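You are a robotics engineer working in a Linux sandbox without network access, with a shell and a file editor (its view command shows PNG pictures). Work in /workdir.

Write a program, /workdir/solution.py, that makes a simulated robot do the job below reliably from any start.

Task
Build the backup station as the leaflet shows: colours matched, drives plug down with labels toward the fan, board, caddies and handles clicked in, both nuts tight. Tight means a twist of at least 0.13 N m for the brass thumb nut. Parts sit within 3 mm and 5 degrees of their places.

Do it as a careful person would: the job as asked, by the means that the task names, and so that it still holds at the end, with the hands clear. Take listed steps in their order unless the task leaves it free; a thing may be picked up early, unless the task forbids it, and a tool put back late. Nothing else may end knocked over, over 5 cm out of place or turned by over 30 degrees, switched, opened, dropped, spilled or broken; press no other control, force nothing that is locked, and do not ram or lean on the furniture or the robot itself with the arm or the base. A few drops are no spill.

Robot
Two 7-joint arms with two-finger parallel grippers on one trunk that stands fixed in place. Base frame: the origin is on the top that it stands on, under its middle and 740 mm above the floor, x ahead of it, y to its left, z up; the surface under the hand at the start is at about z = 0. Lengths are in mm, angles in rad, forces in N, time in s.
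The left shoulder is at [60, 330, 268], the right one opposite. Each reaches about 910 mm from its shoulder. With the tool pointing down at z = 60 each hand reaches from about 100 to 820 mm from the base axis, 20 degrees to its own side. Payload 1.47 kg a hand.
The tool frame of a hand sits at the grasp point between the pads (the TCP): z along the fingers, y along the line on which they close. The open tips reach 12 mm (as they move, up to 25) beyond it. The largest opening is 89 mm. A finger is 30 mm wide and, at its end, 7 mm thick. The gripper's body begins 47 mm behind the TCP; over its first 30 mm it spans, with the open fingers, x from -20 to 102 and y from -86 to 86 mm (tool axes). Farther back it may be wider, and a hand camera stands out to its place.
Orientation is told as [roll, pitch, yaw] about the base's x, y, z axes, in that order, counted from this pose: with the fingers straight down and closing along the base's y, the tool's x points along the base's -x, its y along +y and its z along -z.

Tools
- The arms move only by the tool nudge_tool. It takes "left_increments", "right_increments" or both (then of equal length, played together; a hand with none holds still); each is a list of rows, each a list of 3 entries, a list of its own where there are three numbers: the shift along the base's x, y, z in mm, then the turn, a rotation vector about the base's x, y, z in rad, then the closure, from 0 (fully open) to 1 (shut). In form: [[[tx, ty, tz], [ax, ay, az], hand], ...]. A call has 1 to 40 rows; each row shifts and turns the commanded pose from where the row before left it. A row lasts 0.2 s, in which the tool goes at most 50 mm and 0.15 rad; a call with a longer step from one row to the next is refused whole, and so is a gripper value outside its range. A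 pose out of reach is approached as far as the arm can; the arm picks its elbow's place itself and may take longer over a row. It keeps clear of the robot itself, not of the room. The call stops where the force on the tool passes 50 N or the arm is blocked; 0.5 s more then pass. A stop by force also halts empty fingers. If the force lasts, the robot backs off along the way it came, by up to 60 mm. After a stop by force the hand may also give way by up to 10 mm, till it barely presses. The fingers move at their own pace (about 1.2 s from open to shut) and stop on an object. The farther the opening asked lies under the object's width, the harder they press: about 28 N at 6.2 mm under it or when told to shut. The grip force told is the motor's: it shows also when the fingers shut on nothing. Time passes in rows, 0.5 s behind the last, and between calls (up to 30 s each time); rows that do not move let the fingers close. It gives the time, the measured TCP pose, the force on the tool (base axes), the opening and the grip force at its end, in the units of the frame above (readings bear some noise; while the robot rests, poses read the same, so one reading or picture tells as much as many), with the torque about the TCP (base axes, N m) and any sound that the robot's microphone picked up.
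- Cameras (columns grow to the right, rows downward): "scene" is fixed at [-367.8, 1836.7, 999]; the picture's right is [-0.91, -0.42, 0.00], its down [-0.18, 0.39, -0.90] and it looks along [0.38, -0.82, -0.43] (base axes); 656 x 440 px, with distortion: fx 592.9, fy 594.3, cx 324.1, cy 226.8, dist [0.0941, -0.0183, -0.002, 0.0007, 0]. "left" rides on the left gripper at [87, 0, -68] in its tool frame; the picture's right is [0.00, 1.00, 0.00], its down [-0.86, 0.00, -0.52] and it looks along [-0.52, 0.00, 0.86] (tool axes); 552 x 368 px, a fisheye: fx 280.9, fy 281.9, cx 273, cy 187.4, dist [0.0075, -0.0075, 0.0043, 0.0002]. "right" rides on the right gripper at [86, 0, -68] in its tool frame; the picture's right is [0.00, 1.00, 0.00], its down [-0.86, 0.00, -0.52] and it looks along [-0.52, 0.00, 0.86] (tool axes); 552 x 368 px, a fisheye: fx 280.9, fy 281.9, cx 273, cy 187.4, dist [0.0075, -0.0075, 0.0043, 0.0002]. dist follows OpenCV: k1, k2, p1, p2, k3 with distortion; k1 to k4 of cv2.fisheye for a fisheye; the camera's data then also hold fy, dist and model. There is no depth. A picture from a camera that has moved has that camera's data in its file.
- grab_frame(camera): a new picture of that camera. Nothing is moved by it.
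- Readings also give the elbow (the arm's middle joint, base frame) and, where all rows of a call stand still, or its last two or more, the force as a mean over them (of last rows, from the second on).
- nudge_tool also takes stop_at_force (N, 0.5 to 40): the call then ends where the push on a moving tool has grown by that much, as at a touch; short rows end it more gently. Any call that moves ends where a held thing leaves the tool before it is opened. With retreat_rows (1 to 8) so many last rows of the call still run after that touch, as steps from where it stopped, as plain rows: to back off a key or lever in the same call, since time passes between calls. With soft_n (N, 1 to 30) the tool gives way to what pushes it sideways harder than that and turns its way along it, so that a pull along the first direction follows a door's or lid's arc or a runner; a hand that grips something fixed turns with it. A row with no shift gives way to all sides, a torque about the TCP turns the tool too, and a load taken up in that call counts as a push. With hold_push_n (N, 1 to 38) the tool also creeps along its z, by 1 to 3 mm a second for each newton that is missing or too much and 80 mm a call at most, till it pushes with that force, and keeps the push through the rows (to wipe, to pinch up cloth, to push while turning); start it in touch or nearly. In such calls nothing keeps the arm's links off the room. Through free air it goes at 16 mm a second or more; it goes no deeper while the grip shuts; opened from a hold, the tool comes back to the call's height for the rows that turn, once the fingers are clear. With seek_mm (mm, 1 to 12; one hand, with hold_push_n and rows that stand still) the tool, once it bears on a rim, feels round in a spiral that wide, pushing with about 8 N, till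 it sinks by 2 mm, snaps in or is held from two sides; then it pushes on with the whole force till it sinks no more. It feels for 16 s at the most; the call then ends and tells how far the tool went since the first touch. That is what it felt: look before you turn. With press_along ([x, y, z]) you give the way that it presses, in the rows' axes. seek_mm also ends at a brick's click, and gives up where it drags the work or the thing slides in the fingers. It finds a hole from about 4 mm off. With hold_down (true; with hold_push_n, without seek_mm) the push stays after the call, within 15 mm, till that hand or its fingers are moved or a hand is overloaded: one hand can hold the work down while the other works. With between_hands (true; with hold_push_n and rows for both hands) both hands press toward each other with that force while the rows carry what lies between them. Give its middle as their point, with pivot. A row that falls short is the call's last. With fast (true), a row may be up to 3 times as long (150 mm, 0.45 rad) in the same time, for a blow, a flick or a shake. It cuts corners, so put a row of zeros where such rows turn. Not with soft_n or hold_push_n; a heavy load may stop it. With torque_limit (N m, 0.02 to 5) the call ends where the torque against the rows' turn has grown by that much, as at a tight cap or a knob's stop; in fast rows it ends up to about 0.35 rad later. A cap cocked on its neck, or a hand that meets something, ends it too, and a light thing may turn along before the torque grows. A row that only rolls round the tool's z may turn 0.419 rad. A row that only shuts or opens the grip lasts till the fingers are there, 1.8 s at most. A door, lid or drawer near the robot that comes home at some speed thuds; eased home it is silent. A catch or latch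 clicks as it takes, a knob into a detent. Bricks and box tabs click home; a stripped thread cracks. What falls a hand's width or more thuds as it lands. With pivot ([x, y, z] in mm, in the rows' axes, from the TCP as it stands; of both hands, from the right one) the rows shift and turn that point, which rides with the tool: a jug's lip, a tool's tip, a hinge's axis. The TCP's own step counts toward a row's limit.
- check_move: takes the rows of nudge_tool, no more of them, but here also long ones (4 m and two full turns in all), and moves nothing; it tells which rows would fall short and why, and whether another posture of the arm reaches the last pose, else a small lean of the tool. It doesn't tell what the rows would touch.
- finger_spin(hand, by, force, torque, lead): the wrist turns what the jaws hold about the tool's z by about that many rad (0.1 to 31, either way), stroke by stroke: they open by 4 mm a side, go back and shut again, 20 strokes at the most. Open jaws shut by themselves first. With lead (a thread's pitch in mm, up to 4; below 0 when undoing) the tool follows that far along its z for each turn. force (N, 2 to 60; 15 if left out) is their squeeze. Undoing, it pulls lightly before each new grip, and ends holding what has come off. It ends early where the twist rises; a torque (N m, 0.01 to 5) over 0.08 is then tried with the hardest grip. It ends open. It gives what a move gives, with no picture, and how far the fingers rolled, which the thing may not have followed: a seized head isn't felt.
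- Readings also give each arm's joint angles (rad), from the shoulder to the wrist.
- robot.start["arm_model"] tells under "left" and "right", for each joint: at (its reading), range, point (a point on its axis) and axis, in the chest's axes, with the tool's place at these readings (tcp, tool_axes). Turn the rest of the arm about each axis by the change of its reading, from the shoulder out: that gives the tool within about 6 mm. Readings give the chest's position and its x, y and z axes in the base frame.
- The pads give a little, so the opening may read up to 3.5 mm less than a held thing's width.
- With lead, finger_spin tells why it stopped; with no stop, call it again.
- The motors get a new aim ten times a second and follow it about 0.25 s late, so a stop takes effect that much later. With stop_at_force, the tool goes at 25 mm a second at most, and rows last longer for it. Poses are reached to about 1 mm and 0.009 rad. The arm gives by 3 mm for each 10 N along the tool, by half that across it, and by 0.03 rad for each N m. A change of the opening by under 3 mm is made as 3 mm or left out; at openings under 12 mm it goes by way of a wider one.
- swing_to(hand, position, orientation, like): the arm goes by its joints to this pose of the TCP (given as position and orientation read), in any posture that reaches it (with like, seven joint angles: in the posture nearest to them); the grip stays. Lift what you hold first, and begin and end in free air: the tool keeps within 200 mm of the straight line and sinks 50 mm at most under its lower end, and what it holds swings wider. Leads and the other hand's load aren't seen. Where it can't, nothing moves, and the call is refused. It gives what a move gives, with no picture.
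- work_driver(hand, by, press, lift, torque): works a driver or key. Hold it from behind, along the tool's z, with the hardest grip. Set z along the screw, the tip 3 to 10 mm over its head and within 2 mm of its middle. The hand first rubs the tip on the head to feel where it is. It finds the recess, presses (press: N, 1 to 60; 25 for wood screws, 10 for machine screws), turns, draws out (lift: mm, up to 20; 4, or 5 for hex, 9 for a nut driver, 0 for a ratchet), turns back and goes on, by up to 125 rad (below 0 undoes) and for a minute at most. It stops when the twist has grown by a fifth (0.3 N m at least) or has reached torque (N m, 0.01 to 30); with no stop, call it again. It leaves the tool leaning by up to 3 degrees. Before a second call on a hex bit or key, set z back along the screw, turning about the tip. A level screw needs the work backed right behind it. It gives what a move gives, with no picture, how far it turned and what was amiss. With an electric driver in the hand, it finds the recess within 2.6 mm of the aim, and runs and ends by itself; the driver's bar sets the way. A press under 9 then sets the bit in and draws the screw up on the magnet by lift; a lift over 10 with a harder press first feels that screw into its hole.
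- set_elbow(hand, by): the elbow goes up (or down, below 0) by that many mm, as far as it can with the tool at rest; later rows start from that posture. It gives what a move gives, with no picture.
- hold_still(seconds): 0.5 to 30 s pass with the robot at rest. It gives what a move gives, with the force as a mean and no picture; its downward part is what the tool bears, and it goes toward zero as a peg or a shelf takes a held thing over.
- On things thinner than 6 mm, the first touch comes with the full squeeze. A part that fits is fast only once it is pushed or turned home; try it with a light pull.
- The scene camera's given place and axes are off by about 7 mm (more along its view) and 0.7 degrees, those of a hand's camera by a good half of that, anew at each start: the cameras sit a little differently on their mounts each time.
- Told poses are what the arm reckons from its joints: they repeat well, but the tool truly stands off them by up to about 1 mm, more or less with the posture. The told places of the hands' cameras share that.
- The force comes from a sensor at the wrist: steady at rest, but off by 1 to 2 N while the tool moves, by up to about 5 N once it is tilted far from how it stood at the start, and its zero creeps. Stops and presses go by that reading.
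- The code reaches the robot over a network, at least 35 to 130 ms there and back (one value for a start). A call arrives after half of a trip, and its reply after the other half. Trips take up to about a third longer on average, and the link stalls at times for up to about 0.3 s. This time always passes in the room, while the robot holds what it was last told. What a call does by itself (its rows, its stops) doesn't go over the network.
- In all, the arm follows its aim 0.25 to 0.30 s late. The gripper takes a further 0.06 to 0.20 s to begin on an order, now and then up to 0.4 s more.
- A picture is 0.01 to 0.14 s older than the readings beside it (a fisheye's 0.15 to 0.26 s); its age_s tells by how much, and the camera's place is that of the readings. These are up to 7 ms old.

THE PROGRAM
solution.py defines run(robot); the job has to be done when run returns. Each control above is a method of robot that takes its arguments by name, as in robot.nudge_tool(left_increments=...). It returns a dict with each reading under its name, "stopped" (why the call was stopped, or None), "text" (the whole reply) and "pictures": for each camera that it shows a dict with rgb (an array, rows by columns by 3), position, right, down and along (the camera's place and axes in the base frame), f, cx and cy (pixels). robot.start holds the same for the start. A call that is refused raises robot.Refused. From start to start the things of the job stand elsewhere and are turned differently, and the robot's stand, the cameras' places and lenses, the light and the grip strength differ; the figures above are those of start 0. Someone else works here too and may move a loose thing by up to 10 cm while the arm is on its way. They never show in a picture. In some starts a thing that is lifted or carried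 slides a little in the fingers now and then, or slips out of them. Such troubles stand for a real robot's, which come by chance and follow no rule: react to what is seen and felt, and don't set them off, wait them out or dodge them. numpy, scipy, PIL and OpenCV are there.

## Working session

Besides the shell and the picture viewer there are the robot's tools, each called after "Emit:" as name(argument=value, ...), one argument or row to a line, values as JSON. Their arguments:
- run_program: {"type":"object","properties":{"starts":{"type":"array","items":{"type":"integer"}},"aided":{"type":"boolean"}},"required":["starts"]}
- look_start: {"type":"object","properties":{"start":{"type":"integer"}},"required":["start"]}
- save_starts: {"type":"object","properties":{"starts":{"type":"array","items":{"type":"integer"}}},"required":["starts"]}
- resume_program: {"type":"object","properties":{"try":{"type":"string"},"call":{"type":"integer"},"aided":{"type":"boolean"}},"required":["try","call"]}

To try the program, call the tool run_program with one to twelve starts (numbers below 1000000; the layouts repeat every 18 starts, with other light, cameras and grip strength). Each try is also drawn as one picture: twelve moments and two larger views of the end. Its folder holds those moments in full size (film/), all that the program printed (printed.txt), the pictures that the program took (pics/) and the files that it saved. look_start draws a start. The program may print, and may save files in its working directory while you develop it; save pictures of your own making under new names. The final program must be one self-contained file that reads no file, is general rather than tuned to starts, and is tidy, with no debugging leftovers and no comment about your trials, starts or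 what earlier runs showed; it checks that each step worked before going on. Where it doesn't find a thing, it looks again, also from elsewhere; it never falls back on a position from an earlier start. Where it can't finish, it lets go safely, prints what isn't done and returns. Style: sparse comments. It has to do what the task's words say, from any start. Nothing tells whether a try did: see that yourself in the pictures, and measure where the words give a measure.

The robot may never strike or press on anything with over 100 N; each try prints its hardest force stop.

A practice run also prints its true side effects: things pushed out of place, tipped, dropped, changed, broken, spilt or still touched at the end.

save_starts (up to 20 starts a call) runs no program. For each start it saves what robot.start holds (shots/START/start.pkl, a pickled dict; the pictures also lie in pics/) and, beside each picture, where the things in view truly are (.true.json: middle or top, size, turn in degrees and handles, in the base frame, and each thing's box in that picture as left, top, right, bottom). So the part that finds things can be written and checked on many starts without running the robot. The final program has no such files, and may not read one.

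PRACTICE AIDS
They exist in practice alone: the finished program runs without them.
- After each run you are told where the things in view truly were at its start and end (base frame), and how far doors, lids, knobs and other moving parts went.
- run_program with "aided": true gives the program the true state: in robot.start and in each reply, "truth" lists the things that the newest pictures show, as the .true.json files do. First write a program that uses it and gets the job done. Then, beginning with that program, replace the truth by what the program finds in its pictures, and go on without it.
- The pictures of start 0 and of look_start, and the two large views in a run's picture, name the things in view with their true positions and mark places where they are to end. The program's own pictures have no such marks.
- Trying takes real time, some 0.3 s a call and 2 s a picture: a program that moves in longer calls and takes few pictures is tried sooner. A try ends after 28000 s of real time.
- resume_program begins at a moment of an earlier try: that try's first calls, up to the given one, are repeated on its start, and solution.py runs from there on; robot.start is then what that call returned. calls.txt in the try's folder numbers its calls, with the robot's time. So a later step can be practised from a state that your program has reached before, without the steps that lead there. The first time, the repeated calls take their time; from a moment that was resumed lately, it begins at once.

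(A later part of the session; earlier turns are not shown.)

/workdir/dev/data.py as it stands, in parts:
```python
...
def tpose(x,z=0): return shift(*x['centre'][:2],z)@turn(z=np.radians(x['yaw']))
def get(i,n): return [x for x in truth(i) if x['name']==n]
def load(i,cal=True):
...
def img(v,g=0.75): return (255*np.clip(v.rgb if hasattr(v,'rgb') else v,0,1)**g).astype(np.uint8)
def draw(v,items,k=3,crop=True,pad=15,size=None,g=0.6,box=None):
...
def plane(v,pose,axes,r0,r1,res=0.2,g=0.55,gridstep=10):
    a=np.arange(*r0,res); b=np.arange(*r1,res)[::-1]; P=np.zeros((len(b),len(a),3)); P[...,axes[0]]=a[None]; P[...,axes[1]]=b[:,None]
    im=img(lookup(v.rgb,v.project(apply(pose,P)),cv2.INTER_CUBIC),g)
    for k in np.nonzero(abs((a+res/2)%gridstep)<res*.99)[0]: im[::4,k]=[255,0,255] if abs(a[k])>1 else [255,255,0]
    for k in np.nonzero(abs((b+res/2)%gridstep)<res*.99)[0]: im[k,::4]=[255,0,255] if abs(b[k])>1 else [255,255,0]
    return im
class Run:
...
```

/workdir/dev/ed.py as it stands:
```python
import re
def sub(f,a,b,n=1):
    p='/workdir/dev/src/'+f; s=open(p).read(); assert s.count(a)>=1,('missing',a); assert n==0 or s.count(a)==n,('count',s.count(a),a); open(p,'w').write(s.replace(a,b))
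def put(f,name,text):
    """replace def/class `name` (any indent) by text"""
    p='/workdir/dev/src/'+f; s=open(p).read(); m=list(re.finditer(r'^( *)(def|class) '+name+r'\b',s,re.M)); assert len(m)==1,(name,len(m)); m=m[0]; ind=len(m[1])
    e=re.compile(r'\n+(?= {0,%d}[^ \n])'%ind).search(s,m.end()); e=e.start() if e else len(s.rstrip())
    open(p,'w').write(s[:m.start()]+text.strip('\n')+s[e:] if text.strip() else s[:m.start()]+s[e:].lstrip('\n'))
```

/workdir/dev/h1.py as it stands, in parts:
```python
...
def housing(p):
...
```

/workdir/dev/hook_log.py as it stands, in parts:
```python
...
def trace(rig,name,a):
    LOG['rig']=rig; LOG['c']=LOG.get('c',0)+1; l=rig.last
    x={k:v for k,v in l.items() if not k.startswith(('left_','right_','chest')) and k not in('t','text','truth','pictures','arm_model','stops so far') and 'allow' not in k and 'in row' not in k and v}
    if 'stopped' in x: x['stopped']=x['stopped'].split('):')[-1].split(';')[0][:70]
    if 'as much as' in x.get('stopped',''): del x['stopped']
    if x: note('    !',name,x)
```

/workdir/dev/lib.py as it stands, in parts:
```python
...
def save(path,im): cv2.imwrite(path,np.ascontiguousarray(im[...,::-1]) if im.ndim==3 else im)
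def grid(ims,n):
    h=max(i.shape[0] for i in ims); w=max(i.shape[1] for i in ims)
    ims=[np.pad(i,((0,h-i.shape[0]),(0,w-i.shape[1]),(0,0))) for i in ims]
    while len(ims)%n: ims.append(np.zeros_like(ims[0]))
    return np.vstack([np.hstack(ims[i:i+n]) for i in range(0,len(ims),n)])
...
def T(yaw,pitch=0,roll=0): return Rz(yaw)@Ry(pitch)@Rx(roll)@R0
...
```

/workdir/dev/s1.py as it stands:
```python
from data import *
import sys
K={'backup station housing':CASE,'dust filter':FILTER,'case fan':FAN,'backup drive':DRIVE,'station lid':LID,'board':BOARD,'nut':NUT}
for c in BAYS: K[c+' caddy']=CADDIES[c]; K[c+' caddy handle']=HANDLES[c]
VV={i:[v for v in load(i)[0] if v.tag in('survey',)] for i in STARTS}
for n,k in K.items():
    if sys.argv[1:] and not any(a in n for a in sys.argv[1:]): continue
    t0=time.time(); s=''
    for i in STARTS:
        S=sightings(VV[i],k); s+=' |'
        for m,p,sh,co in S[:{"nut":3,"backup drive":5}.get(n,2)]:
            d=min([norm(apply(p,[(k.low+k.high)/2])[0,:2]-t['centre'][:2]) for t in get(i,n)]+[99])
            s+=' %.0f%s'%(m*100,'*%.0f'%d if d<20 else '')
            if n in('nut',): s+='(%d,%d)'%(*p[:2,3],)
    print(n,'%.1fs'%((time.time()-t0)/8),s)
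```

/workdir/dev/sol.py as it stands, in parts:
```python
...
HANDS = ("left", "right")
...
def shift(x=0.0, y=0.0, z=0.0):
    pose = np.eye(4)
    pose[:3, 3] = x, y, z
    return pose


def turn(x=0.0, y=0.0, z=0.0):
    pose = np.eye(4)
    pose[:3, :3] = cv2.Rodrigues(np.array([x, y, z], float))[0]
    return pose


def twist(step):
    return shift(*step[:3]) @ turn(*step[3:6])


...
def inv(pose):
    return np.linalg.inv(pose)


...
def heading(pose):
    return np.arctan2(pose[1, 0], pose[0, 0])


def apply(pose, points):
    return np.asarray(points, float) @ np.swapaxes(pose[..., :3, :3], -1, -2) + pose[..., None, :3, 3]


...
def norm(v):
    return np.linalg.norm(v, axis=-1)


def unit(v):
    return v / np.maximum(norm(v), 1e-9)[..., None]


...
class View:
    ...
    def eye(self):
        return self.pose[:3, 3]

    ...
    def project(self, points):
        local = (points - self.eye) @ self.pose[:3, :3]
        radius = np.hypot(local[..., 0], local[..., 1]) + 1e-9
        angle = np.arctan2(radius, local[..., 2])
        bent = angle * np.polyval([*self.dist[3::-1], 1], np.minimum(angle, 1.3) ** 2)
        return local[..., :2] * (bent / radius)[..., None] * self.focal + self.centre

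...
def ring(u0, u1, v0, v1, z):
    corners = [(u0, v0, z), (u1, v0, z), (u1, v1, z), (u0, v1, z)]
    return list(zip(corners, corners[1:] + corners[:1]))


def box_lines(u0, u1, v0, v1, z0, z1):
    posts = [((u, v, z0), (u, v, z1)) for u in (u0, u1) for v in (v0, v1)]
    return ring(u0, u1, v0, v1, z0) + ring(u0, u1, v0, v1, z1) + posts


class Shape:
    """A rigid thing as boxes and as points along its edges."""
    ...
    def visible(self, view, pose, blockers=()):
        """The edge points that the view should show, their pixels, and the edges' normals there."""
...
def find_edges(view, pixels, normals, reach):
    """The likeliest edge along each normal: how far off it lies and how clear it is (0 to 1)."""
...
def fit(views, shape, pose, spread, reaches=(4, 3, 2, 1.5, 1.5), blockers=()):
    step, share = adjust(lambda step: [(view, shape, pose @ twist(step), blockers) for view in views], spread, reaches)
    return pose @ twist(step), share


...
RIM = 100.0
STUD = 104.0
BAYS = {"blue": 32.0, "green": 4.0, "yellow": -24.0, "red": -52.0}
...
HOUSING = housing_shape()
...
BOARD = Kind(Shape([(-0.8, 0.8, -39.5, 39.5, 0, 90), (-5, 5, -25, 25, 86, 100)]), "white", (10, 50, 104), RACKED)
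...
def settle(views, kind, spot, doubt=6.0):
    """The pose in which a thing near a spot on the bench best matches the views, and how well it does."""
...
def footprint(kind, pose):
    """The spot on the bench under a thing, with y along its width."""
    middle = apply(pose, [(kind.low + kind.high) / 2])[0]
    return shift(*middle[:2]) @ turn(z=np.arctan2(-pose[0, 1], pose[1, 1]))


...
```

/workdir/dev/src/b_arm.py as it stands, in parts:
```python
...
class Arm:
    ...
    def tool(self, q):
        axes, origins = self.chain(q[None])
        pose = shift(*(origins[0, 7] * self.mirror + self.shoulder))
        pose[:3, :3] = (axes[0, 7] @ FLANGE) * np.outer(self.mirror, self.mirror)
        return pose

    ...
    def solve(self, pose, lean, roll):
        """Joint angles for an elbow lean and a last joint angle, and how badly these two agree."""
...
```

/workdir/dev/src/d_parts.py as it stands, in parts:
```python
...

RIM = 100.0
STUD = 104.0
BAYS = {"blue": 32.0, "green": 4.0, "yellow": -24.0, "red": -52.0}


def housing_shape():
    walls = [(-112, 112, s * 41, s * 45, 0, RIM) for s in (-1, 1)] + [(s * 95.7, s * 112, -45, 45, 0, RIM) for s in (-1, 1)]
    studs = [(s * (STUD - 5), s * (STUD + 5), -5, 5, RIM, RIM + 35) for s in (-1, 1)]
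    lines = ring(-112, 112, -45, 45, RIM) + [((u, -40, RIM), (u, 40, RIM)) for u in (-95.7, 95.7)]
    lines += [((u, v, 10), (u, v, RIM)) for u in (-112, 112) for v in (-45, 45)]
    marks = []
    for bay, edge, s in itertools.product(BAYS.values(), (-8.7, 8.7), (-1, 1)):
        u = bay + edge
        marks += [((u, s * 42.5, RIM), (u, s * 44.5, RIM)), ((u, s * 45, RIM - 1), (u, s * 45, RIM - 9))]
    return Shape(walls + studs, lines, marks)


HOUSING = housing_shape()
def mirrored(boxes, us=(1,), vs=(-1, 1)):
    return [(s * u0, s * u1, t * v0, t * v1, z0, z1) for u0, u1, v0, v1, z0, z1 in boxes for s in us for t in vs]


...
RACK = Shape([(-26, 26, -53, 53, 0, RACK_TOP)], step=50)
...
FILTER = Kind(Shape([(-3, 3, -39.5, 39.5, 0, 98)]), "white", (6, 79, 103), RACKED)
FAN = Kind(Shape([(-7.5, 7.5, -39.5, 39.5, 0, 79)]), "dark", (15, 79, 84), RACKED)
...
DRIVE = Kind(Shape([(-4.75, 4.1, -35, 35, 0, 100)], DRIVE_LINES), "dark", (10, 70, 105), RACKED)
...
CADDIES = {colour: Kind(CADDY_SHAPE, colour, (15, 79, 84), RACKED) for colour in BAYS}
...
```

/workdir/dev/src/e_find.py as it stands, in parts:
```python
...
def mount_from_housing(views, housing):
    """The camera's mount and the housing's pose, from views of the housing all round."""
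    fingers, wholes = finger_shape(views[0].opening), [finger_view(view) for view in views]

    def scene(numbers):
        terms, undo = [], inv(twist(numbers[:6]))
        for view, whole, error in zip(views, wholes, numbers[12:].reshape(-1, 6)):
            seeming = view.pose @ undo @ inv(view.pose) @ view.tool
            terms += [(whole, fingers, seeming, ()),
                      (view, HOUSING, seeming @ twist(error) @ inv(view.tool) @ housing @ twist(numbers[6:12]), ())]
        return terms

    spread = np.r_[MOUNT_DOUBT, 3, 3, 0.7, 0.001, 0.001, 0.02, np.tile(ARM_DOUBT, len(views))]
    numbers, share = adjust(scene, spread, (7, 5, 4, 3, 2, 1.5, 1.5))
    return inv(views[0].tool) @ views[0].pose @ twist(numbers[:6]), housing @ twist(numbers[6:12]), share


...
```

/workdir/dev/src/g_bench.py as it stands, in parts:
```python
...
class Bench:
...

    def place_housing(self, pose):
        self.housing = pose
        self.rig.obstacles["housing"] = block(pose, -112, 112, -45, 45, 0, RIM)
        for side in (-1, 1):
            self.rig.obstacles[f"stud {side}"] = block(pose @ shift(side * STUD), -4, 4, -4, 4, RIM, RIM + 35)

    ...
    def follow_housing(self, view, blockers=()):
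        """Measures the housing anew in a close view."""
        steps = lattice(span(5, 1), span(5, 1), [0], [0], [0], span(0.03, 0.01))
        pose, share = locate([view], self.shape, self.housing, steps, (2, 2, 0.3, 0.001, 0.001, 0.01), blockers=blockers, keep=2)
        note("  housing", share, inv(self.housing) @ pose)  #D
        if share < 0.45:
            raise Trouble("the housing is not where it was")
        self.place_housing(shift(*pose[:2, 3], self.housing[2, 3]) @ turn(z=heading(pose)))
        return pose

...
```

```bash
cd /workdir/dev; ./lg ../runs/011_start1 | cut -c1-150; echo; ./lg ../runs/011_start7 | grep -v "housing\|candid\|close" | cut -c1-150
```

```text
c26 p7 housing 0.82 <476.9 3.9 -1.0|3 -1 -1584>
c38 p11 calibrate left 4 0.78 <0.5 -0.7 -0.3|0 -1 0>
c51 p15 calibrate right 4 0.84 <0.9 -0.2 0.0|-0 -0 -1>
c51 p15 == board
c51 p15 candidates [[0.66 [389.9 -375.9]] [0.25 [-117.3 386.8]] [0.25 [-111.8 410.7]] [0.24 [-107.3 226.8]]]
c57 p17 front [-0.03 0.24]
c61 p18 close right 0.52 [0.21 0.0] <389.1 -376.0 5.9|1 0 -1627>
c67 p18 taken 10.4 <0.1 0.0 -0.7|-0 -2 -0>
c72 p19 in hand 0.52 <0.8 -0.1 -0.0|1 0 -1> 0.01
c72 p19 housing 0.83 <-0.1 -0.5 -0.1|0 -0 -0>
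c75 p20 in hand 0.54 <0.7 0.0 0.2|2 2 -2> -0.01
c75 p20 housing 0.79 <-0.1 -0.1 -0.3|1 -0 1>
c79 p20 stuck [0.0 0.0] 100.5 100.6 [0.5 -0.2 9.8] [0.12 0.17 -0.02]
c88 p20 stuck [-1.5 0.0] 100.4 100.6 [0.1 -0.2 9.7] [0.05 0.19 -0.01]
c96 p20 stuck [1.5 0.0] 90.9 79.9 [2.5 0.9 0.2] [0.09 -0.29 0.01]
c97 p20 fed <1.6 2.5 71.0|2 0 1>
c98 p20 down <1.6 0.8 4.7|0 -2 1> [-2.7 -0.0 1.8]
c106 p21 touch 2.75
c107 p21 push 14 [-0.6 -0.9 12.8] 2.55 <-0.5 0.2 -2.5|16 -10 6>
c108 p21 ! nudge_tool {'heard': 'snap'}
c108 p21 push 26 [-1.6 -1.6 25.0] 1.35 <0.4 -0.0 -1.3|23 -19 6>
c109 p21 proud 1.45 [1.5 1.4 3.1] snap
c110 p21 == dust filter
c110 p21 candidates [[0.59 [388.3 -411.6]] [0.38 [389.5 -374.1]] [0.25 [441.2 542.6]] [0.22 [-135.4 206.6]]]
c115 p22 close right 0.94 [0.91 0.0] <387.5 -411.7 5.9|1 -1 1519>
c121 p22 taken 5.9 <0.5 0.0 0.4|0 2 0>
c126 p23 in hand 0.74 <-0.2 -0.2 -0.0|-6 1 4> -0.0
c126 p23 housing 0.88 <0.1 -0.2 -0.3|0 0 2>
c129 p24 in hand 0.8 <-0.2 0.0 -0.0|-4 1 0> -0.0
c129 p24 housing 0.87 <-0.0 -0.5 -0.1|0 0 -1>
c132 p24 fed <-1.2 -0.4 81.0|-1 -0 -3>
c133 p24 down <-0.9 -0.7 1.4|-1 -0 -3> [-0.3 -1.7 6.4]
c141 p25 touch 1.45
c142 p25 push 10 [1.2 0.5 8.2] 1.35 <0.1 -0.0 -1.3|7 -5 5>
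c143 p25 proud 1.35 [0.1 -0.3 4.6] 
c144 p25 == fan
c144 p25 candidates [[0.44 [480.5 167.1]] [0.35 [487.2 321.9]] [0.31 [462.9 721.7]] [0.26 [485.6 266.2]]]
c148 p26 close left 0.67 [1.0 0.03] <479.9 167.8 6.0|0 -0 1500>
c154 p26 taken 15.1 <0.3 0.0 0.1|0 2 0>
c161 p27 in hand 0.63 <-0.2 -0.1 0.4|4 -0 1> -0.02
c161 p27 housing 0.85 <-1.0 0.6 0.1|0 0 -2>
c164 p28 in hand 0.7 <-0.1 -0.1 0.3|5 0 1> -0.03
c164 p28 housing 0.86 <-0.1 -0.3 0.4|0 0 0>
c169 p28 fed <-0.5 -0.0 67.3|2 6 0>
c170 p28 down <-0.8 -0.7 1.1|0 3 0> [0.5 -1.3 1.6]
c178 p29 touch -0.58
c179 p29 push 10 [1.4 -4.5 5.8] -0.98 <0.2 2.8 0.3|9 3 4>
c180 p29 proud -1.58 [1.2 0.4 3.1] 
c181 p29 == blue caddy
c181 p29 candidates [[0.5 [393.4 -287.6]]]
c185 p30 close right 0.82 [0.78 0.01] <393.5 -288.2 5.9|-0 -1 1526>
c191 p30 taken 15.1 <-0.1 0.0 -0.3|-0 3 0>
c197 p31 in hand 0.75 <-0.6 0.1 0.7|6 -5 -1> 0.0
c197 p31 housing 0.02 <0.7 -5.2 0.0|-0 -0 30>
c197 p31 Traceback (most recent call last):

c1 p-1 ! swing_to {'head pan, tilt': [-0.077, 1.1]}
c2 p-1 ! hold_still {'head pan, tilt': [-0.077, 1.1]}
c4 p0 ! swing_to {'head pan, tilt': [-0.077, 1.1]}
c5 p0 ! hold_still {'head pan, tilt': [-0.077, 1.1]}
c7 p1 ! swing_to {'head pan, tilt': [-0.077, 1.1]}
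c8 p1 ! hold_still {'head pan, tilt': [-0.077, 1.1]}
c10 p2 ! swing_to {'head pan, tilt': [-0.077, 1.1]}
c11 p2 ! hold_still {'head pan, tilt': [-0.077, 1.1]}
c13 p3 ! swing_to {'head pan, tilt': [-0.077, 1.1]}
c14 p3 ! hold_still {'head pan, tilt': [-0.077, 1.1]}
c16 p4 ! swing_to {'head pan, tilt': [-0.077, 1.1]}
c17 p4 ! hold_still {'head pan, tilt': [-0.077, 1.1]}
c19 p5 ! swing_to {'head pan, tilt': [-0.077, 1.1]}
c20 p5 ! hold_still {'head pan, tilt': [-0.077, 1.1]}
c22 p6 ! swing_to {'head pan, tilt': [-0.077, 1.1]}
c23 p6 ! hold_still {'head pan, tilt': [-0.077, 1.1]}
c25 p7 ! swing_to {'head pan, tilt': [-0.077, 1.1]}
c26 p7 ! hold_still {'head pan, tilt': [-0.077, 1.1]}
c28 p8 ! swing_to {'head pan, tilt': [-0.077, 1.1]}
c29 p8 ! hold_still {'head pan, tilt': [-0.077, 1.1]}
c31 p9 ! swing_to {'head pan, tilt': [-0.077, 1.1]}
c32 p9 ! hold_still {'head pan, tilt': [-0.077, 1.1]}
c34 p10 ! swing_to {'head pan, tilt': [-0.077, 1.1]}
c35 p10 ! hold_still {'head pan, tilt': [-0.077, 1.1]}
c36 p11 calibrate left 4 0.82 <0.7 -0.9 -0.7|-0 0 -3>
c37 p11 ! swing_to {'head pan, tilt': [-0.077, 1.1]}
c38 p11 ! swing_to {'head pan, tilt': [-0.077, 1.1]}
c39 p11 ! hold_still {'head pan, tilt': [-0.077, 1.1]}
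c41 p12 ! swing_to {'head pan, tilt': [-0.077, 1.1]}
c42 p12 ! hold_still {'head pan, tilt': [-0.077, 1.1]}
c44 p13 ! swing_to {'head pan, tilt': [-0.077, 1.1]}
c45 p13 ! hold_still {'head pan, tilt': [-0.077, 1.1]}
c47 p14 ! swing_to {'head pan, tilt': [-0.077, 1.1]}
c48 p14 ! hold_still {'head pan, tilt': [-0.077, 1.1]}
c49 p15 calibrate right 4 0.78 <-0.5 -0.3 0.1|-0 0 1>
c49 p15 == board
c50 p15 ! swing_to {'head pan, tilt': [-0.077, 1.1]}
c51 p15 ! hold_still {'head pan, tilt': [-0.077, 1.1]}
c53 p16 ! swing_to {'head pan, tilt': [-0.077, 1.1]}
c54 p16 ! hold_still {'head pan, tilt': [-0.077, 1.1]}
c55 p17 front [-0.05 0.32]
c56 p17 ! nudge_tool {'head pan, tilt': [-0.077, 1.1]}
c57 p17 ! swing_to {'head pan, tilt': [-0.077, 1.1]}
c58 p17 ! hold_still {'head pan, tilt': [-0.077, 1.1]}
c60 p18 ! nudge_tool {'head pan, tilt': [-0.077, 1.1]}
c61 p18 ! nudge_tool {'head pan, tilt': [-0.077, 1.1]}
c62 p18 ! nudge_tool {'head pan, tilt': [-0.077, 1.1]}
c62 p18 taken 10.4 <-0.3 0.0 0.0|0 5 0>
c63 p18 ! nudge_tool {'head pan, tilt': [-0.077, 1.1]}
c64 p18 ! nudge_tool {'head pan, tilt': [-0.077, 1.1]}
c65 p18 ! swing_to {'head pan, tilt': [-0.077, 1.1]}
c66 p18 ! hold_still {'head pan, tilt': [-0.077, 1.1]}
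c67 p19 in hand 0.45 <0.3 0.1 -0.0|11 2 1> -0.03
c68 p19 ! nudge_tool {'head pan, tilt': [-0.077, 1.1]}
c69 p19 ! hold_still {'head pan, tilt': [-0.077, 1.1]}
c70 p20 in hand 0.53 <0.3 0.1 0.0|9 2 0> -0.03
c71 p20 ! nudge_tool {'head pan, tilt': [-0.077, 1.1]}
c72 p20 ! nudge_tool {'head pan, tilt': [-0.077, 1.1]}
c73 p20 ! nudge_tool {'head pan, tilt': [-0.077, 1.1]}
c74 p20 ! nudge_tool {'head pan, tilt': [-0.077, 1.1]}
c75 p20 ! nudge_tool {'head pan, tilt': [-0.077, 1.1]}
c75 p20 fed <0.3 0.1 80.9|-5 3 1>
c76 p20 ! nudge_tool {'head pan, tilt': [-0.077, 1.1]}
c76 p20 down <-0.1 -0.3 2.5|-5 1 1> [-1.2 -0.2 1.2]
c77 p20 ! nudge_tool {'head pan, tilt': [-0.077, 1.1]}
c78 p20 ! nudge_tool {'head pan, tilt': [-0.077, 1.1]}
c79 p20 ! nudge_tool {'head pan, tilt': [-0.077, 1.1]}
c80 p20 ! swing_to {'head pan, tilt': [-0.077, 1.1]}
c81 p20 ! hold_still {'head pan, tilt': [-0.077, 1.1]}
c83 p21 ! nudge_tool {'head pan, tilt': [-0.077, 1.1]}
c84 p21 ! nudge_tool {'head pan, tilt': [-0.077, 1.1]}
c84 p21 touch 3.14
c85 p21 ! nudge_tool {'head pan, tilt': [-0.077, 1.1]}
c85 p21 push 14 [-0.2 -0.4 13.1] 2.84 <0.0 -0.1 -2.8|14 -9 6>
c86 p21 ! nudge_tool {'head pan, tilt': [-0.077, 1.1], 'heard': 'snap'}
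c86 p21 push 26 [0.2 -0.4 24.1] 1.74 <0.7 0.5 -1.7|21 -14 6>
c87 p21 ! nudge_tool {'head pan, tilt': [-0.077, 1.1]}
c87 p21 proud 1.84 [0.8 0.9 2.4] snap
c88 p21 ! nudge_tool {'head pan, tilt': [-0.077, 1.1]}
c88 p21 == dust filter
c89 p21 ! nudge_tool {'head pan, tilt': [-0.077, 1.1]}
c90 p21 ! swing_to {'head pan, tilt': [-0.077, 1.1]}
c91 p21 ! hold_still {'head pan, tilt': [-0.077, 1.1]}
c93 p22 ! nudge_tool {'head pan, tilt': [-0.077, 1.1]}
c94 p22 ! nudge_tool {'head pan, tilt': [-0.077, 1.1]}
c95 p22 ! nudge_tool {'head pan, tilt': [-0.077, 1.1]}
c96 p22 ! nudge_tool {'head pan, tilt': [-0.077, 1.1]}
c97 p22 ! nudge_tool {'head pan, tilt': [-0.077, 1.1]}
c98 p22 ! nudge_tool {'head pan, tilt': [-0.077, 1.1]}
c98 p22 taken 5.9 <0.4 0.0 0.6|0 -2 0>
c99 p22 ! nudge_tool {'head pan, tilt': [-0.077, 1.1]}
c100 p22 ! nudge_tool {'head pan, tilt': [-0.077, 1.1]}
c101 p22 ! swing_to {'head pan, tilt': [-0.077, 1.1]}
c102 p22 ! hold_still {'head pan, tilt': [-0.077, 1.1]}
c103 p23 in hand 0.94 <-0.7 -0.2 -0.0|-4 1 1> -0.02
c104 p23 ! nudge_tool {'head pan, tilt': [-0.077, 1.1]}
c105 p23 ! hold_still {'head pan, tilt': [-0.077, 1.1]}
c106 p24 in hand 0.96 <-0.7 -0.2 -0.0|-3 1 1> -0.02
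c107 p24 ! nudge_tool {'head pan, tilt': [-0.077, 1.1]}
c108 p24 ! nudge_tool {'head pan, tilt': [-0.077, 1.1]}
c109 p24 ! nudge_tool {'head pan, tilt': [-0.077, 1.1]}
c110 p24 ! nudge_tool {'head pan, tilt': [-0.077, 1.1]}
c110 p24 stuck [0.0 0.0] 95.2 88.5 [1.7 0.8 2.3] [0.09 -0.16 0.02]
c111 p24 ! nudge_tool {'head pan, tilt': [-0.077, 1.1]}
c111 p24 fed <1.2 -0.6 79.9|6 -1 7>
c112 p24 ! nudge_tool {'head pan, tilt': [-0.077, 1.1]}
c112 p24 down <1.0 -0.5 1.7|2 -1 7> [0.8 0.1 0.8]
c113 p24 ! nudge_tool {'head pan, tilt': [-0.077, 1.1]}
c114 p24 ! nudge_tool {'head pan, tilt': [-0.077, 1.1]}
c115 p24 ! nudge_tool {'head pan, tilt': [-0.077, 1.1]}
c116 p24 ! swing_to {'head pan, tilt': [-0.077, 1.1]}
c117 p24 ! hold_still {'head pan, tilt': [-0.077, 1.1]}
c119 p25 ! nudge_tool {'head pan, tilt': [-0.077, 1.1]}
c120 p25 ! nudge_tool {'head pan, tilt': [-0.077, 1.1]}
c120 p25 touch 1.74
c121 p25 ! nudge_tool {'head pan, tilt': [-0.077, 1.1]}
c121 p25 push 10 [-0.3 -0.6 8.9] 1.64 <0.7 -0.2 -1.6|-7 -2 -5>
c122 p25 ! nudge_tool {'head pan, tilt': [-0.077, 1.1]}
c122 p25 proud 1.64 [1.0 0.2 3.1] 
c123 p25 ! nudge_tool {'head pan, tilt': [-0.077, 1.1]}
c123 p25 == fan
c124 p25 ! nudge_tool {'head pan, tilt': [-0.077, 1.1]}
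c125 p25 ! swing_to {'head pan, tilt': [-0.077, 1.1]}
c126 p25 ! hold_still {'head pan, tilt': [-0.077, 1.1]}
c128 p26 ! nudge_tool {'head pan, tilt': [-0.077, 1.1]}
c129 p26 ! nudge_tool {'head pan, tilt': [-0.077, 1.1]}
c130 p26 ! nudge_tool {'head pan, tilt': [-0.077, 1.1]}
c130 p26 taken 14.8 <0.1 0.0 0.1|0 2 -0>
c131 p26 ! nudge_tool {'head pan, tilt': [-0.077, 1.1]}
c132 p26 ! nudge_tool {'head pan, tilt': [-0.077, 1.1]}
c133 p26 ! swing_to {'head pan, tilt': [-0.077, 1.1]}
c134 p26 ! swing_to {'head pan, tilt': [-0.077, 1.1]}
c135 p26 ! hold_still {'head pan, tilt': [-0.077, 1.1]}
c136 p27 in hand 0.68 <-0.1 0.0 0.4|4 3 1> -0.01
c137 p27 ! nudge_tool {'head pan, tilt': [-0.077, 1.1]}
c138 p27 ! hold_still {'head pan, tilt': [-0.077, 1.1]}
c139 p28 in hand 0.63 <1.0 0.1 0.2|0 -1 1> -0.05
c140 p28 ! nudge_tool {'head pan, tilt': [-0.077, 1.1]}
c141 p28 ! nudge_tool {'head pan, tilt': [-0.077, 1.1]}
c142 p28 ! nudge_tool {'head pan, tilt': [-0.077, 1.1]}
c143 p28 ! nudge_tool {'head pan, tilt': [-0.077, 1.1]}
c144 p28 ! nudge_tool {'head pan, tilt': [-0.077, 1.1]}
c145 p28 ! nudge_tool {'head pan, tilt': [-0.077, 1.1]}
c146 p28 ! nudge_tool {'head pan, tilt': [-0.077, 1.1]}
c146 p28 stuck [0.0 0.0] 102.3 88.2 [3.5 -2.8 -4.6] [-0.27 -0.18 -0.08]
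c147 p28 ! nudge_tool {'head pan, tilt': [-0.077, 1.1]}
c147 p28 fed <1.4 -1.5 61.7|-4 6 2>
c148 p28 ! nudge_tool {'head pan, tilt': [-0.077, 1.1]}
c148 p28 down <-0.8 -1.2 4.1|-2 6 2> [2.0 -1.3 -4.8]
c149 p28 ! nudge_tool {'head pan, tilt': [-0.077, 1.1]}
c150 p28 ! nudge_tool {'head pan, tilt': [-0.077, 1.1]}
c151 p28 ! nudge_tool {'head pan, tilt': [-0.077, 1.1]}
c152 p28 ! swing_to {'head pan, tilt': [-0.077, 1.1]}
c153 p28 ! hold_still {'head pan, tilt': [-0.077, 1.1]}
c155 p29 ! nudge_tool {'head pan, tilt': [-0.077, 1.1]}
c156 p29 ! nudge_tool {'head pan, tilt': [-0.077, 1.1]}
c156 p29 touch 9.22
c157 p29 ! nudge_tool {'head pan, tilt': [-0.077, 1.1]}
c157 p29 push 10 [1.4 -4.5 5.4] 8.52 <-1.0 3.5 -9.2|11 2 2>
c158 p29 ! nudge_tool {'head pan, tilt': [-0.077, 1.1]}
c158 p29 proud 8.12 [1.1 -1.6 4.1] 
c159 p29 ! nudge_tool {'head pan, tilt': [-0.077, 1.1]}
c159 p29 == blue caddy
c160 p29 ! nudge_tool {'head pan, tilt': [-0.077, 1.1]}
c161 p29 ! swing_to {'head pan, tilt': [-0.077, 1.1]}
c162 p29 ! swing_to {'head pan, tilt': [-0.077, 1.1]}
c163 p29 ! hold_still {'head pan, tilt': [-0.077, 1.1]}
c165 p30 ! nudge_tool {'head pan, tilt': [-0.077, 1.1]}
c166 p30 ! nudge_tool {'head pan, tilt': [-0.077, 1.1]}
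c167 p30 ! nudge_tool {'head pan, tilt': [-0.077, 1.1]}
c167 p30 taken 14.8 <0.2 0.0 0.0|0 -2 0>
c168 p30 ! nudge_tool {'head pan, tilt': [-0.077, 1.1]}
c169 p30 ! nudge_tool {'head pan, tilt': [-0.077, 1.1]}
c170 p30 ! swing_to {'head pan, tilt': [-0.077, 1.1]}
c171 p30 ! hold_still {'head pan, tilt': [-0.077, 1.1]}
c172 p31 in hand 0.68 <0.1 -0.3 0.2|-4 -8 4> -0.01
c172 p31 Traceback (most recent call last):
```

```bash
cd /workdir/dev; sed -i "s/'stops so far')/'stops so far','head pan, tilt')/" hook_log.py; sed -i 's/for m,p,sh,co in/for m,p in/' s1.py
cat > pfit.py <<'E'
from data import *
def pfit(make,p0,sig,groups,reaches=(3,2,1.5,1.5),n=14):
    """make(p)->(boxes,lines); groups: list of (views,pose,spread,blockers)"""
    names=list(p0); p=np.array([p0[k] for k in names],float); base=p.copy(); sig=np.array([sig.get(k,1.5) for k in names]); G=[np.zeros(6) for g in groups]
    def shp(p):
        b,l=make(**dict(zip(names,p))); s=Shape(b,l); l=np.array(l,float); t=(np.arange(n)+1)/(n+1)
        s.points=(l[:,:1]+(l[:,1:]-l[:,:1])*t[:,None]).reshape(-1,3); s.tangents=np.repeat(unit(l[:,1]-l[:,0]),n,0); return s
    for reach in reaches:
        S=shp(p); dS=[(shp(p+.01*e*sig).points-S.points)/.01 for e in np.eye(len(p))]; J=[];E=[];W=[]
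        for gi,(views,pose,spread,bl) in enumerate(groups):
            spread=np.array(spread); P=pose@twist(G[gi]*spread)
            for v in views:
                pts,px,nr=S.visible(v,P,bl)
                if not len(pts): continue
                idx=norm(pts[:,None]-S.points).argmin(1); e,w=find_edges(v,px,nr,reach); j=np.zeros((len(pts),len(p)+6*len(groups)))
                for k,d in enumerate(dS): j[:,k]=((v.project(apply(P,pts+.01*d[idx]))-px)*nr).sum(1)/.01
                for k in range(6): j[:,len(p)+6*gi+k]=((v.project(apply(P@twist(.01*spread*np.eye(6)[k]),pts))-px)*nr).sum(1)/.01
                J.append(j);E.append(e);W.append(w)
        J,E,W=map(np.concatenate,(J,E,W)); x=np.r_[(p-base)/sig,np.concatenate(G)]; st=0*x
        for _ in range(6):
            t=W/(1+((E-J@st)/(.25*reach))**2); A=J.T*t@J+.7*np.eye(len(x)); st=np.linalg.solve(A,J.T@(t*E)-.7*x)
        x=x+st; p=base+x[:len(p)]*sig; G=list(x[len(p):].reshape(-1,6))
    sd=np.sqrt(.7*np.diag(np.linalg.inv(A)))[:len(p)]*sig
    print(' '.join('%s=%.2f(%.2f)'%x for x in zip(names,p,sd)),'share %.2f'%np.mean(np.minimum(2*W,1)*(abs(E-J@st)<.8)))
    return shp(p),[g[1]@twist(x*np.array(g[2])) for g,x in zip(groups,G)]
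E
cat > t.py <<'E'
from pfit import *
R=Run('011_start1'); Q=Run('011_start7')
ims=[img(R[29],.6)[:,100:450]]
for r in (R,Q):
    v=r[20]; ims.append(draw(v,[(BOARD.shape,v.tool@v.extra[1][0])],k=3,box=(245,70,305,235)))
v=R[18]; P=shift(389.1,-376,5.9)@turn(z=-1.627); ims.append(draw(v,[(BOARD.shape,P)],k=3,pad=8)); ims.append(draw(R[17],[(BOARD.shape,P)],k=3,pad=8))
h=max(i.shape[0] for i in ims); save('/tmp/a.png',np.hstack([np.pad(i,((0,h-i.shape[0]),(0,4),(0,0))) for i in ims]))
E
./py t.py
```

```text
(no output)
```

View /tmp/a.png

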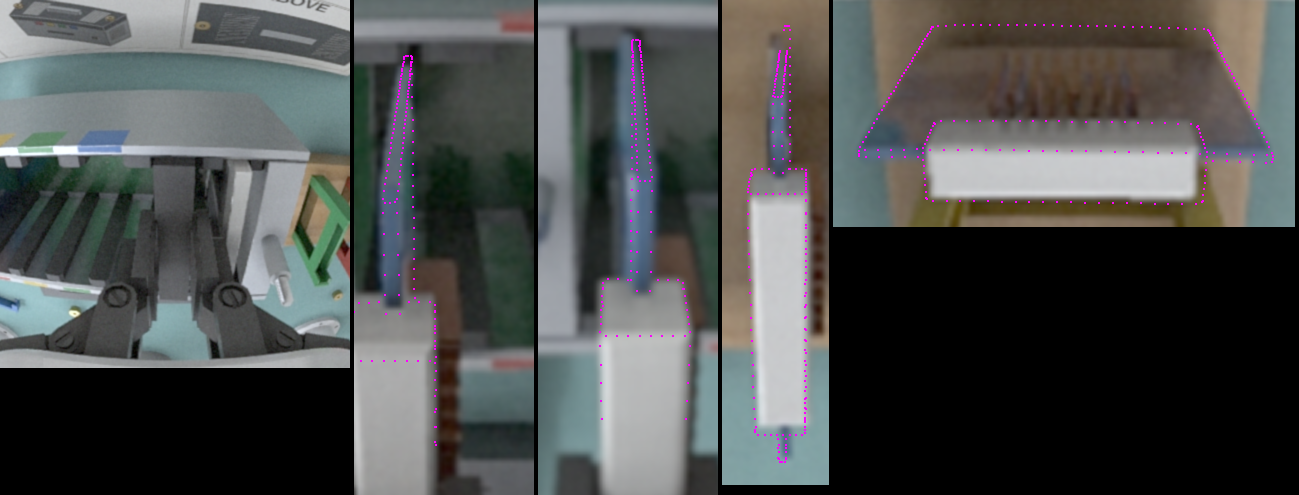

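```bash
cd /workdir/dev; cat > e.py <<'E'
from ed import *
sub('e_find.py','MOUNT_DOUBT, 3, 3, 0.7,','MOUNT_DOUBT, 3, 3, 0.15,')
sub('g_bench.py','''    def place_housing(self, pose):
        self.housing = pose
''','''    def place_housing(self, pose):
        self.housing = pose = shift(*pose[:2, 3]) @ turn(z=heading(pose))
''')
sub('g_bench.py','self.place_housing(shift(*pose[:2, 3], self.housing[2, 3]) @ turn(z=heading(pose)))','self.place_housing(pose)')
E
./py e.py; ./mk; cat > t.py <<'E'
from pfit import *
def mk(L,W,I,M,Lb,Wb):
    walls = [(-L, L, s * 41, s * W, 0, RIM) for s in (-1, 1)] + [(s * I, s * L, -W, W, 0, RIM) for s in (-1, 1)]+[(s * (STUD - 5), s * (STUD + 5), -5, 5, RIM, RIM + 35) for s in (-1, 1)]
    lines = ring(-L, L, -W, W, RIM)*3 + [((u, -40, RIM), (u, 40, RIM)) for u in (-I, I)]*2+[((u, v, 10), (u, v, RIM)) for u in (-Lb, Lb) for v in (-Wb, Wb)]
    lines+=[((b+e, s * W, RIM - 1), (b+e, s * W, RIM - 9)) for b in BAYS.values() for e in(-M,M) for s in(-1,1)]
    return walls,lines
sets=[]
for run,i in (('009*',1),('011_start1',1),('011_start7',7)):
    R=Run(run); sets+=[([R[k] for k in r],tpose(get(i,'backup station housing')[0])) for r in (range(8,12),range(12,16))]
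for i in (0,3,9,12,16):
    V=load(i,False)[0]; sets+=[([v for v in V if v.tag=='cal' and v.hand==h],tpose(get(i,'backup station housing')[0])) for h in HANDS]
G=[]
for V,H in sets:
    if len(V)<3: continue
    m,H,sh=mount_from_housing(V,H)
    for v in V: v.pose=v.tool@m
    print(round(sh,2),H[2,3].round(2),m[:3,3].round(1),[fit([v],HOUSING,H,(2,2,2,.001,.001,.01))[0][2,3].round(1).item() for v in V])
    G+=[([v],H,(.3,.3,.1,.0005,.0005,.003),()) for v in V]
for g in (G[:24],G[24:]): pfit(mk,dict(L=112,W=45,I=95.7,M=8.7,Lb=112,Wb=45),{},g)
E
./py t.py
```

```text
0.83 -0.32 [ 88.6   3.5 -67.5] [-0.8, -1.0, -1.1, -1.2]
0.83 -0.36 [ 83.8  -1.  -72.5] [-1.0, -1.3, -1.4, -1.1]
0.84 -0.36 [ 83.8  -0.9 -72.4] [-1.2, -1.2, -1.5, -1.0]
0.85 -0.37 [ 88.5   4.3 -67.2] [-1.0, -1.2, -1.3, -1.1]
0.82 -0.44 [ 84.6   4.  -63.6] [-1.5, -1.4, -1.6, -1.3]
0.76 -0.29 [ 87.4  -3.2 -69.5] [-0.7, -1.0, -1.4, -0.9]
0.81 -0.28 [ 92.3   0.7 -72.8] [-0.9, -0.5, -1.1, -1.0]
0.82 -0.47 [ 83.   -0.7 -62.2] [-1.5, -1.7, -1.4, -1.5]
0.8 -0.3 [ 89.4   1.2 -69.4] [-1.2, -0.8, -1.1, -0.7]
0.79 -0.49 [ 83.5  -0.5 -64.8] [-1.5, -1.8, -1.8, -1.5]
0.8 -0.39 [ 85.6   0.4 -71.8] [-1.2, -1.1, -1.4, -1.4]
0.81 -0.25 [ 84.7   2.5 -70.5] [-0.8, -0.8, -0.9, -0.9]
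0.84 -0.46 [ 83.8  -2.2 -64.6] [-1.2, -1.4, -1.5, -1.9]
0.85 -0.44 [ 79.2   3.5 -59.2] [-1.4, -1.8, -1.3, -1.3]
0.81 -0.32 [ 84.3  -1.5 -72.4] [-1.0, -0.8, -1.3, -1.4]
0.83 -0.4 [ 86.2   1.2 -67.7] [-1.1, -1.5, -1.4, -1.4]
L=111.18(0.03) W=44.74(0.02) I=95.55(0.03) M=8.95(0.04) Lb=111.88(1.30) Wb=44.79(0.32) share 0.83
L=111.12(0.03) W=44.72(0.01) I=95.55(0.02) M=8.96(0.03) Lb=111.59(1.20) Wb=44.87(0.28) share 0.83
```

```bash
cd /workdir/dev; cat > e.py <<'E'
from ed import *
put('d_parts.py','housing_shape','''
def housing_shape():
    walls = [(-END, END, s * 41, s * SIDE, 0, RIM) for s in (-1, 1)] + [(s * 95.5, s * END, -SIDE, SIDE, 0, RIM) for s in (-1, 1)]
    studs = [(s * (STUD - 5), s * (STUD + 5), -5, 5, RIM, RIM + 35) for s in (-1, 1)]
    lines = ring(-END, END, -SIDE, SIDE, RIM) + [((u, -40, RIM), (u, 40, RIM)) for u in (-95.5, 95.5)]
    lines += [((u, v, 10), (u, v, RIM)) for u in (-END, END) for v in (-SIDE, SIDE)]
    marks = []
    for bay, edge, s in itertools.product(BAYS.values(), (-9, 9), (-1, 1)):
        u = bay + edge
        marks += [((u, s * 42.3, RIM), (u, s * 44.3, RIM)), ((u, s * SIDE, RIM - 1), (u, s * SIDE, RIM - 9))]
    return Shape(walls + studs, lines, marks)
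''')
sub('d_parts.py','RIM = 100.0\nSTUD = 104.0\n','END, SIDE, RIM, STUD = 111.0, 44.65, 100.0, 103.5\n')
E
./py e.py; ./mk; cat > t.py <<'E'
from pfit import *
G={k:[] for k in ('board','filter','fan','caddy','drive','lid')}; ims=[]
for run,i in (('009*',1),('011_start1',1),('011_start7',7)):
    R=Run(run); M={}; H0=tpose(get(i,'backup station housing')[0])
    for r in (range(8,12),range(12,16)):
        V=[R[k] for k in r]; m,H,sh=mount_from_housing(V,H0); M[V[0].hand]=m; print(round(sh,2),H[2,3].round(2),end=' ')
        if run=='009*' and r[0]==8:
          for v in V:
            v.pose=v.tool@m; e=apply(inv(H),[v.eye])[0]
            if abs(e[1])>50:
                for s in(-1,1): ims.append(plane(v,H@shift(s*103.5),(0,2),(-14,14),(90,148),.12,.7,5))
    def g(k): v=R[k]; v.pose=v.tool@M[v.hand]; return v
    def add(n,K,ks,spot,held=()):
        V=[g(k) for k in ks]; P=settle(V,K,spot,6)[0]; G[n].append((V,P,(1,1,.15,.003,.003,.01),[(RACK,footprint(K,P))]))
        for k in held:
            v=g(k)
            if v.extra: G[n].append(([v],v.tool@v.extra[1][0],(.4,.5,.3,.003,.004,.004),()))
    sp=lambda n,j=0:tpose(get(i,n)[j]); b=sp('dust filter')@shift(-35.5)
    if run=='009*':
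        add('board',BOARD,(16,17,18,19,25),b); add('filter',FILTER,(16,17,18,25),sp('dust filter')); add('fan',FAN,(32,),sp('case fan')); add('caddy',CADDIES['red'],(16,17,38),sp('blue caddy')); add('caddy',CADDIES['red'],(16,17,38),sp('yellow caddy'))
        add('drive',DRIVE,(62,64,66,67,68),shift(486,249)@turn(z=1.5))
    else:
        add('board',BOARD,(16,17,18,22),b,(19,20)); add('filter',FILTER,(16,17,18,22),sp('dust filter'),(23,24)); add('fan',FAN,(26,),sp('case fan'),(27,28)); add('caddy',CADDIES['red'],(16,18,30),sp('blue caddy'),(31,))
print()
def bx(*b): return list(b),[l for x in b for l in box_lines(*x)]
pfit(lambda t,w,h,bt,bw,b0,b1:bx((-t,t,-w,w,0,h),(-bt,bt,-bw,bw,b0,b1)),dict(t=.8,w=39.5,h=90,bt=5,bw=24.5,b0=86,b1=100),dict(t=.1),G['board'])
for n,t,w,h in (('filter',3,39.5,98),('fan',7.5,39.5,79)): pfit(lambda t,w,h:bx((-t,t,-w,w,0,h)),dict(t=t,w=w,h=h),{},G[n])
pfit(lambda a,b,w,h:bx((a,b,-w,w,0,h)),dict(a=-4.75,b=4,w=35,h=100),{'a':.01},G['drive'])
pfit(lambda t,w,h,f,c0,c1,i,j:bx(*mirrored([(-t,t,j,w,0,h)]),*mirrored([(i,t,f,w,0,h)],(-1,1)),(i,t,-w,w,c0,c1),(-i,-t,-w,w,c0,c1)),dict(t=7.5,w=39.5,h=92,f=29.5,c0=68,c1=80,i=5.5,j=35.5),{},G['caddy'])
save('/tmp/a.png',grid(ims,4))
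E
./py t.py
```

```text
0.83 -0.16 0.81 -0.04 0.82 -0.05 0.84 -0.11 0.8 -0.12 0.75 -0.08 
t=0.96(0.04) w=39.23(0.06) h=89.31(0.13) bt=4.83(0.02) bw=23.78(0.04) b0=85.62(0.16) b1=98.70(0.11) share 0.57
t=2.94(0.02) w=39.05(0.04) h=97.87(0.12) share 0.87
t=7.46(0.04) w=39.10(0.15) h=78.94(0.30) share 0.63
a=-4.75(0.01) b=3.67(0.13) w=34.77(0.06) h=99.88(0.19) share 0.74
t=7.53(0.01) w=39.54(0.03) h=91.12(0.09) f=30.11(0.04) c0=64.55(0.19) c1=79.22(0.13) i=5.64(0.03) j=36.62(0.06) share 0.63
```

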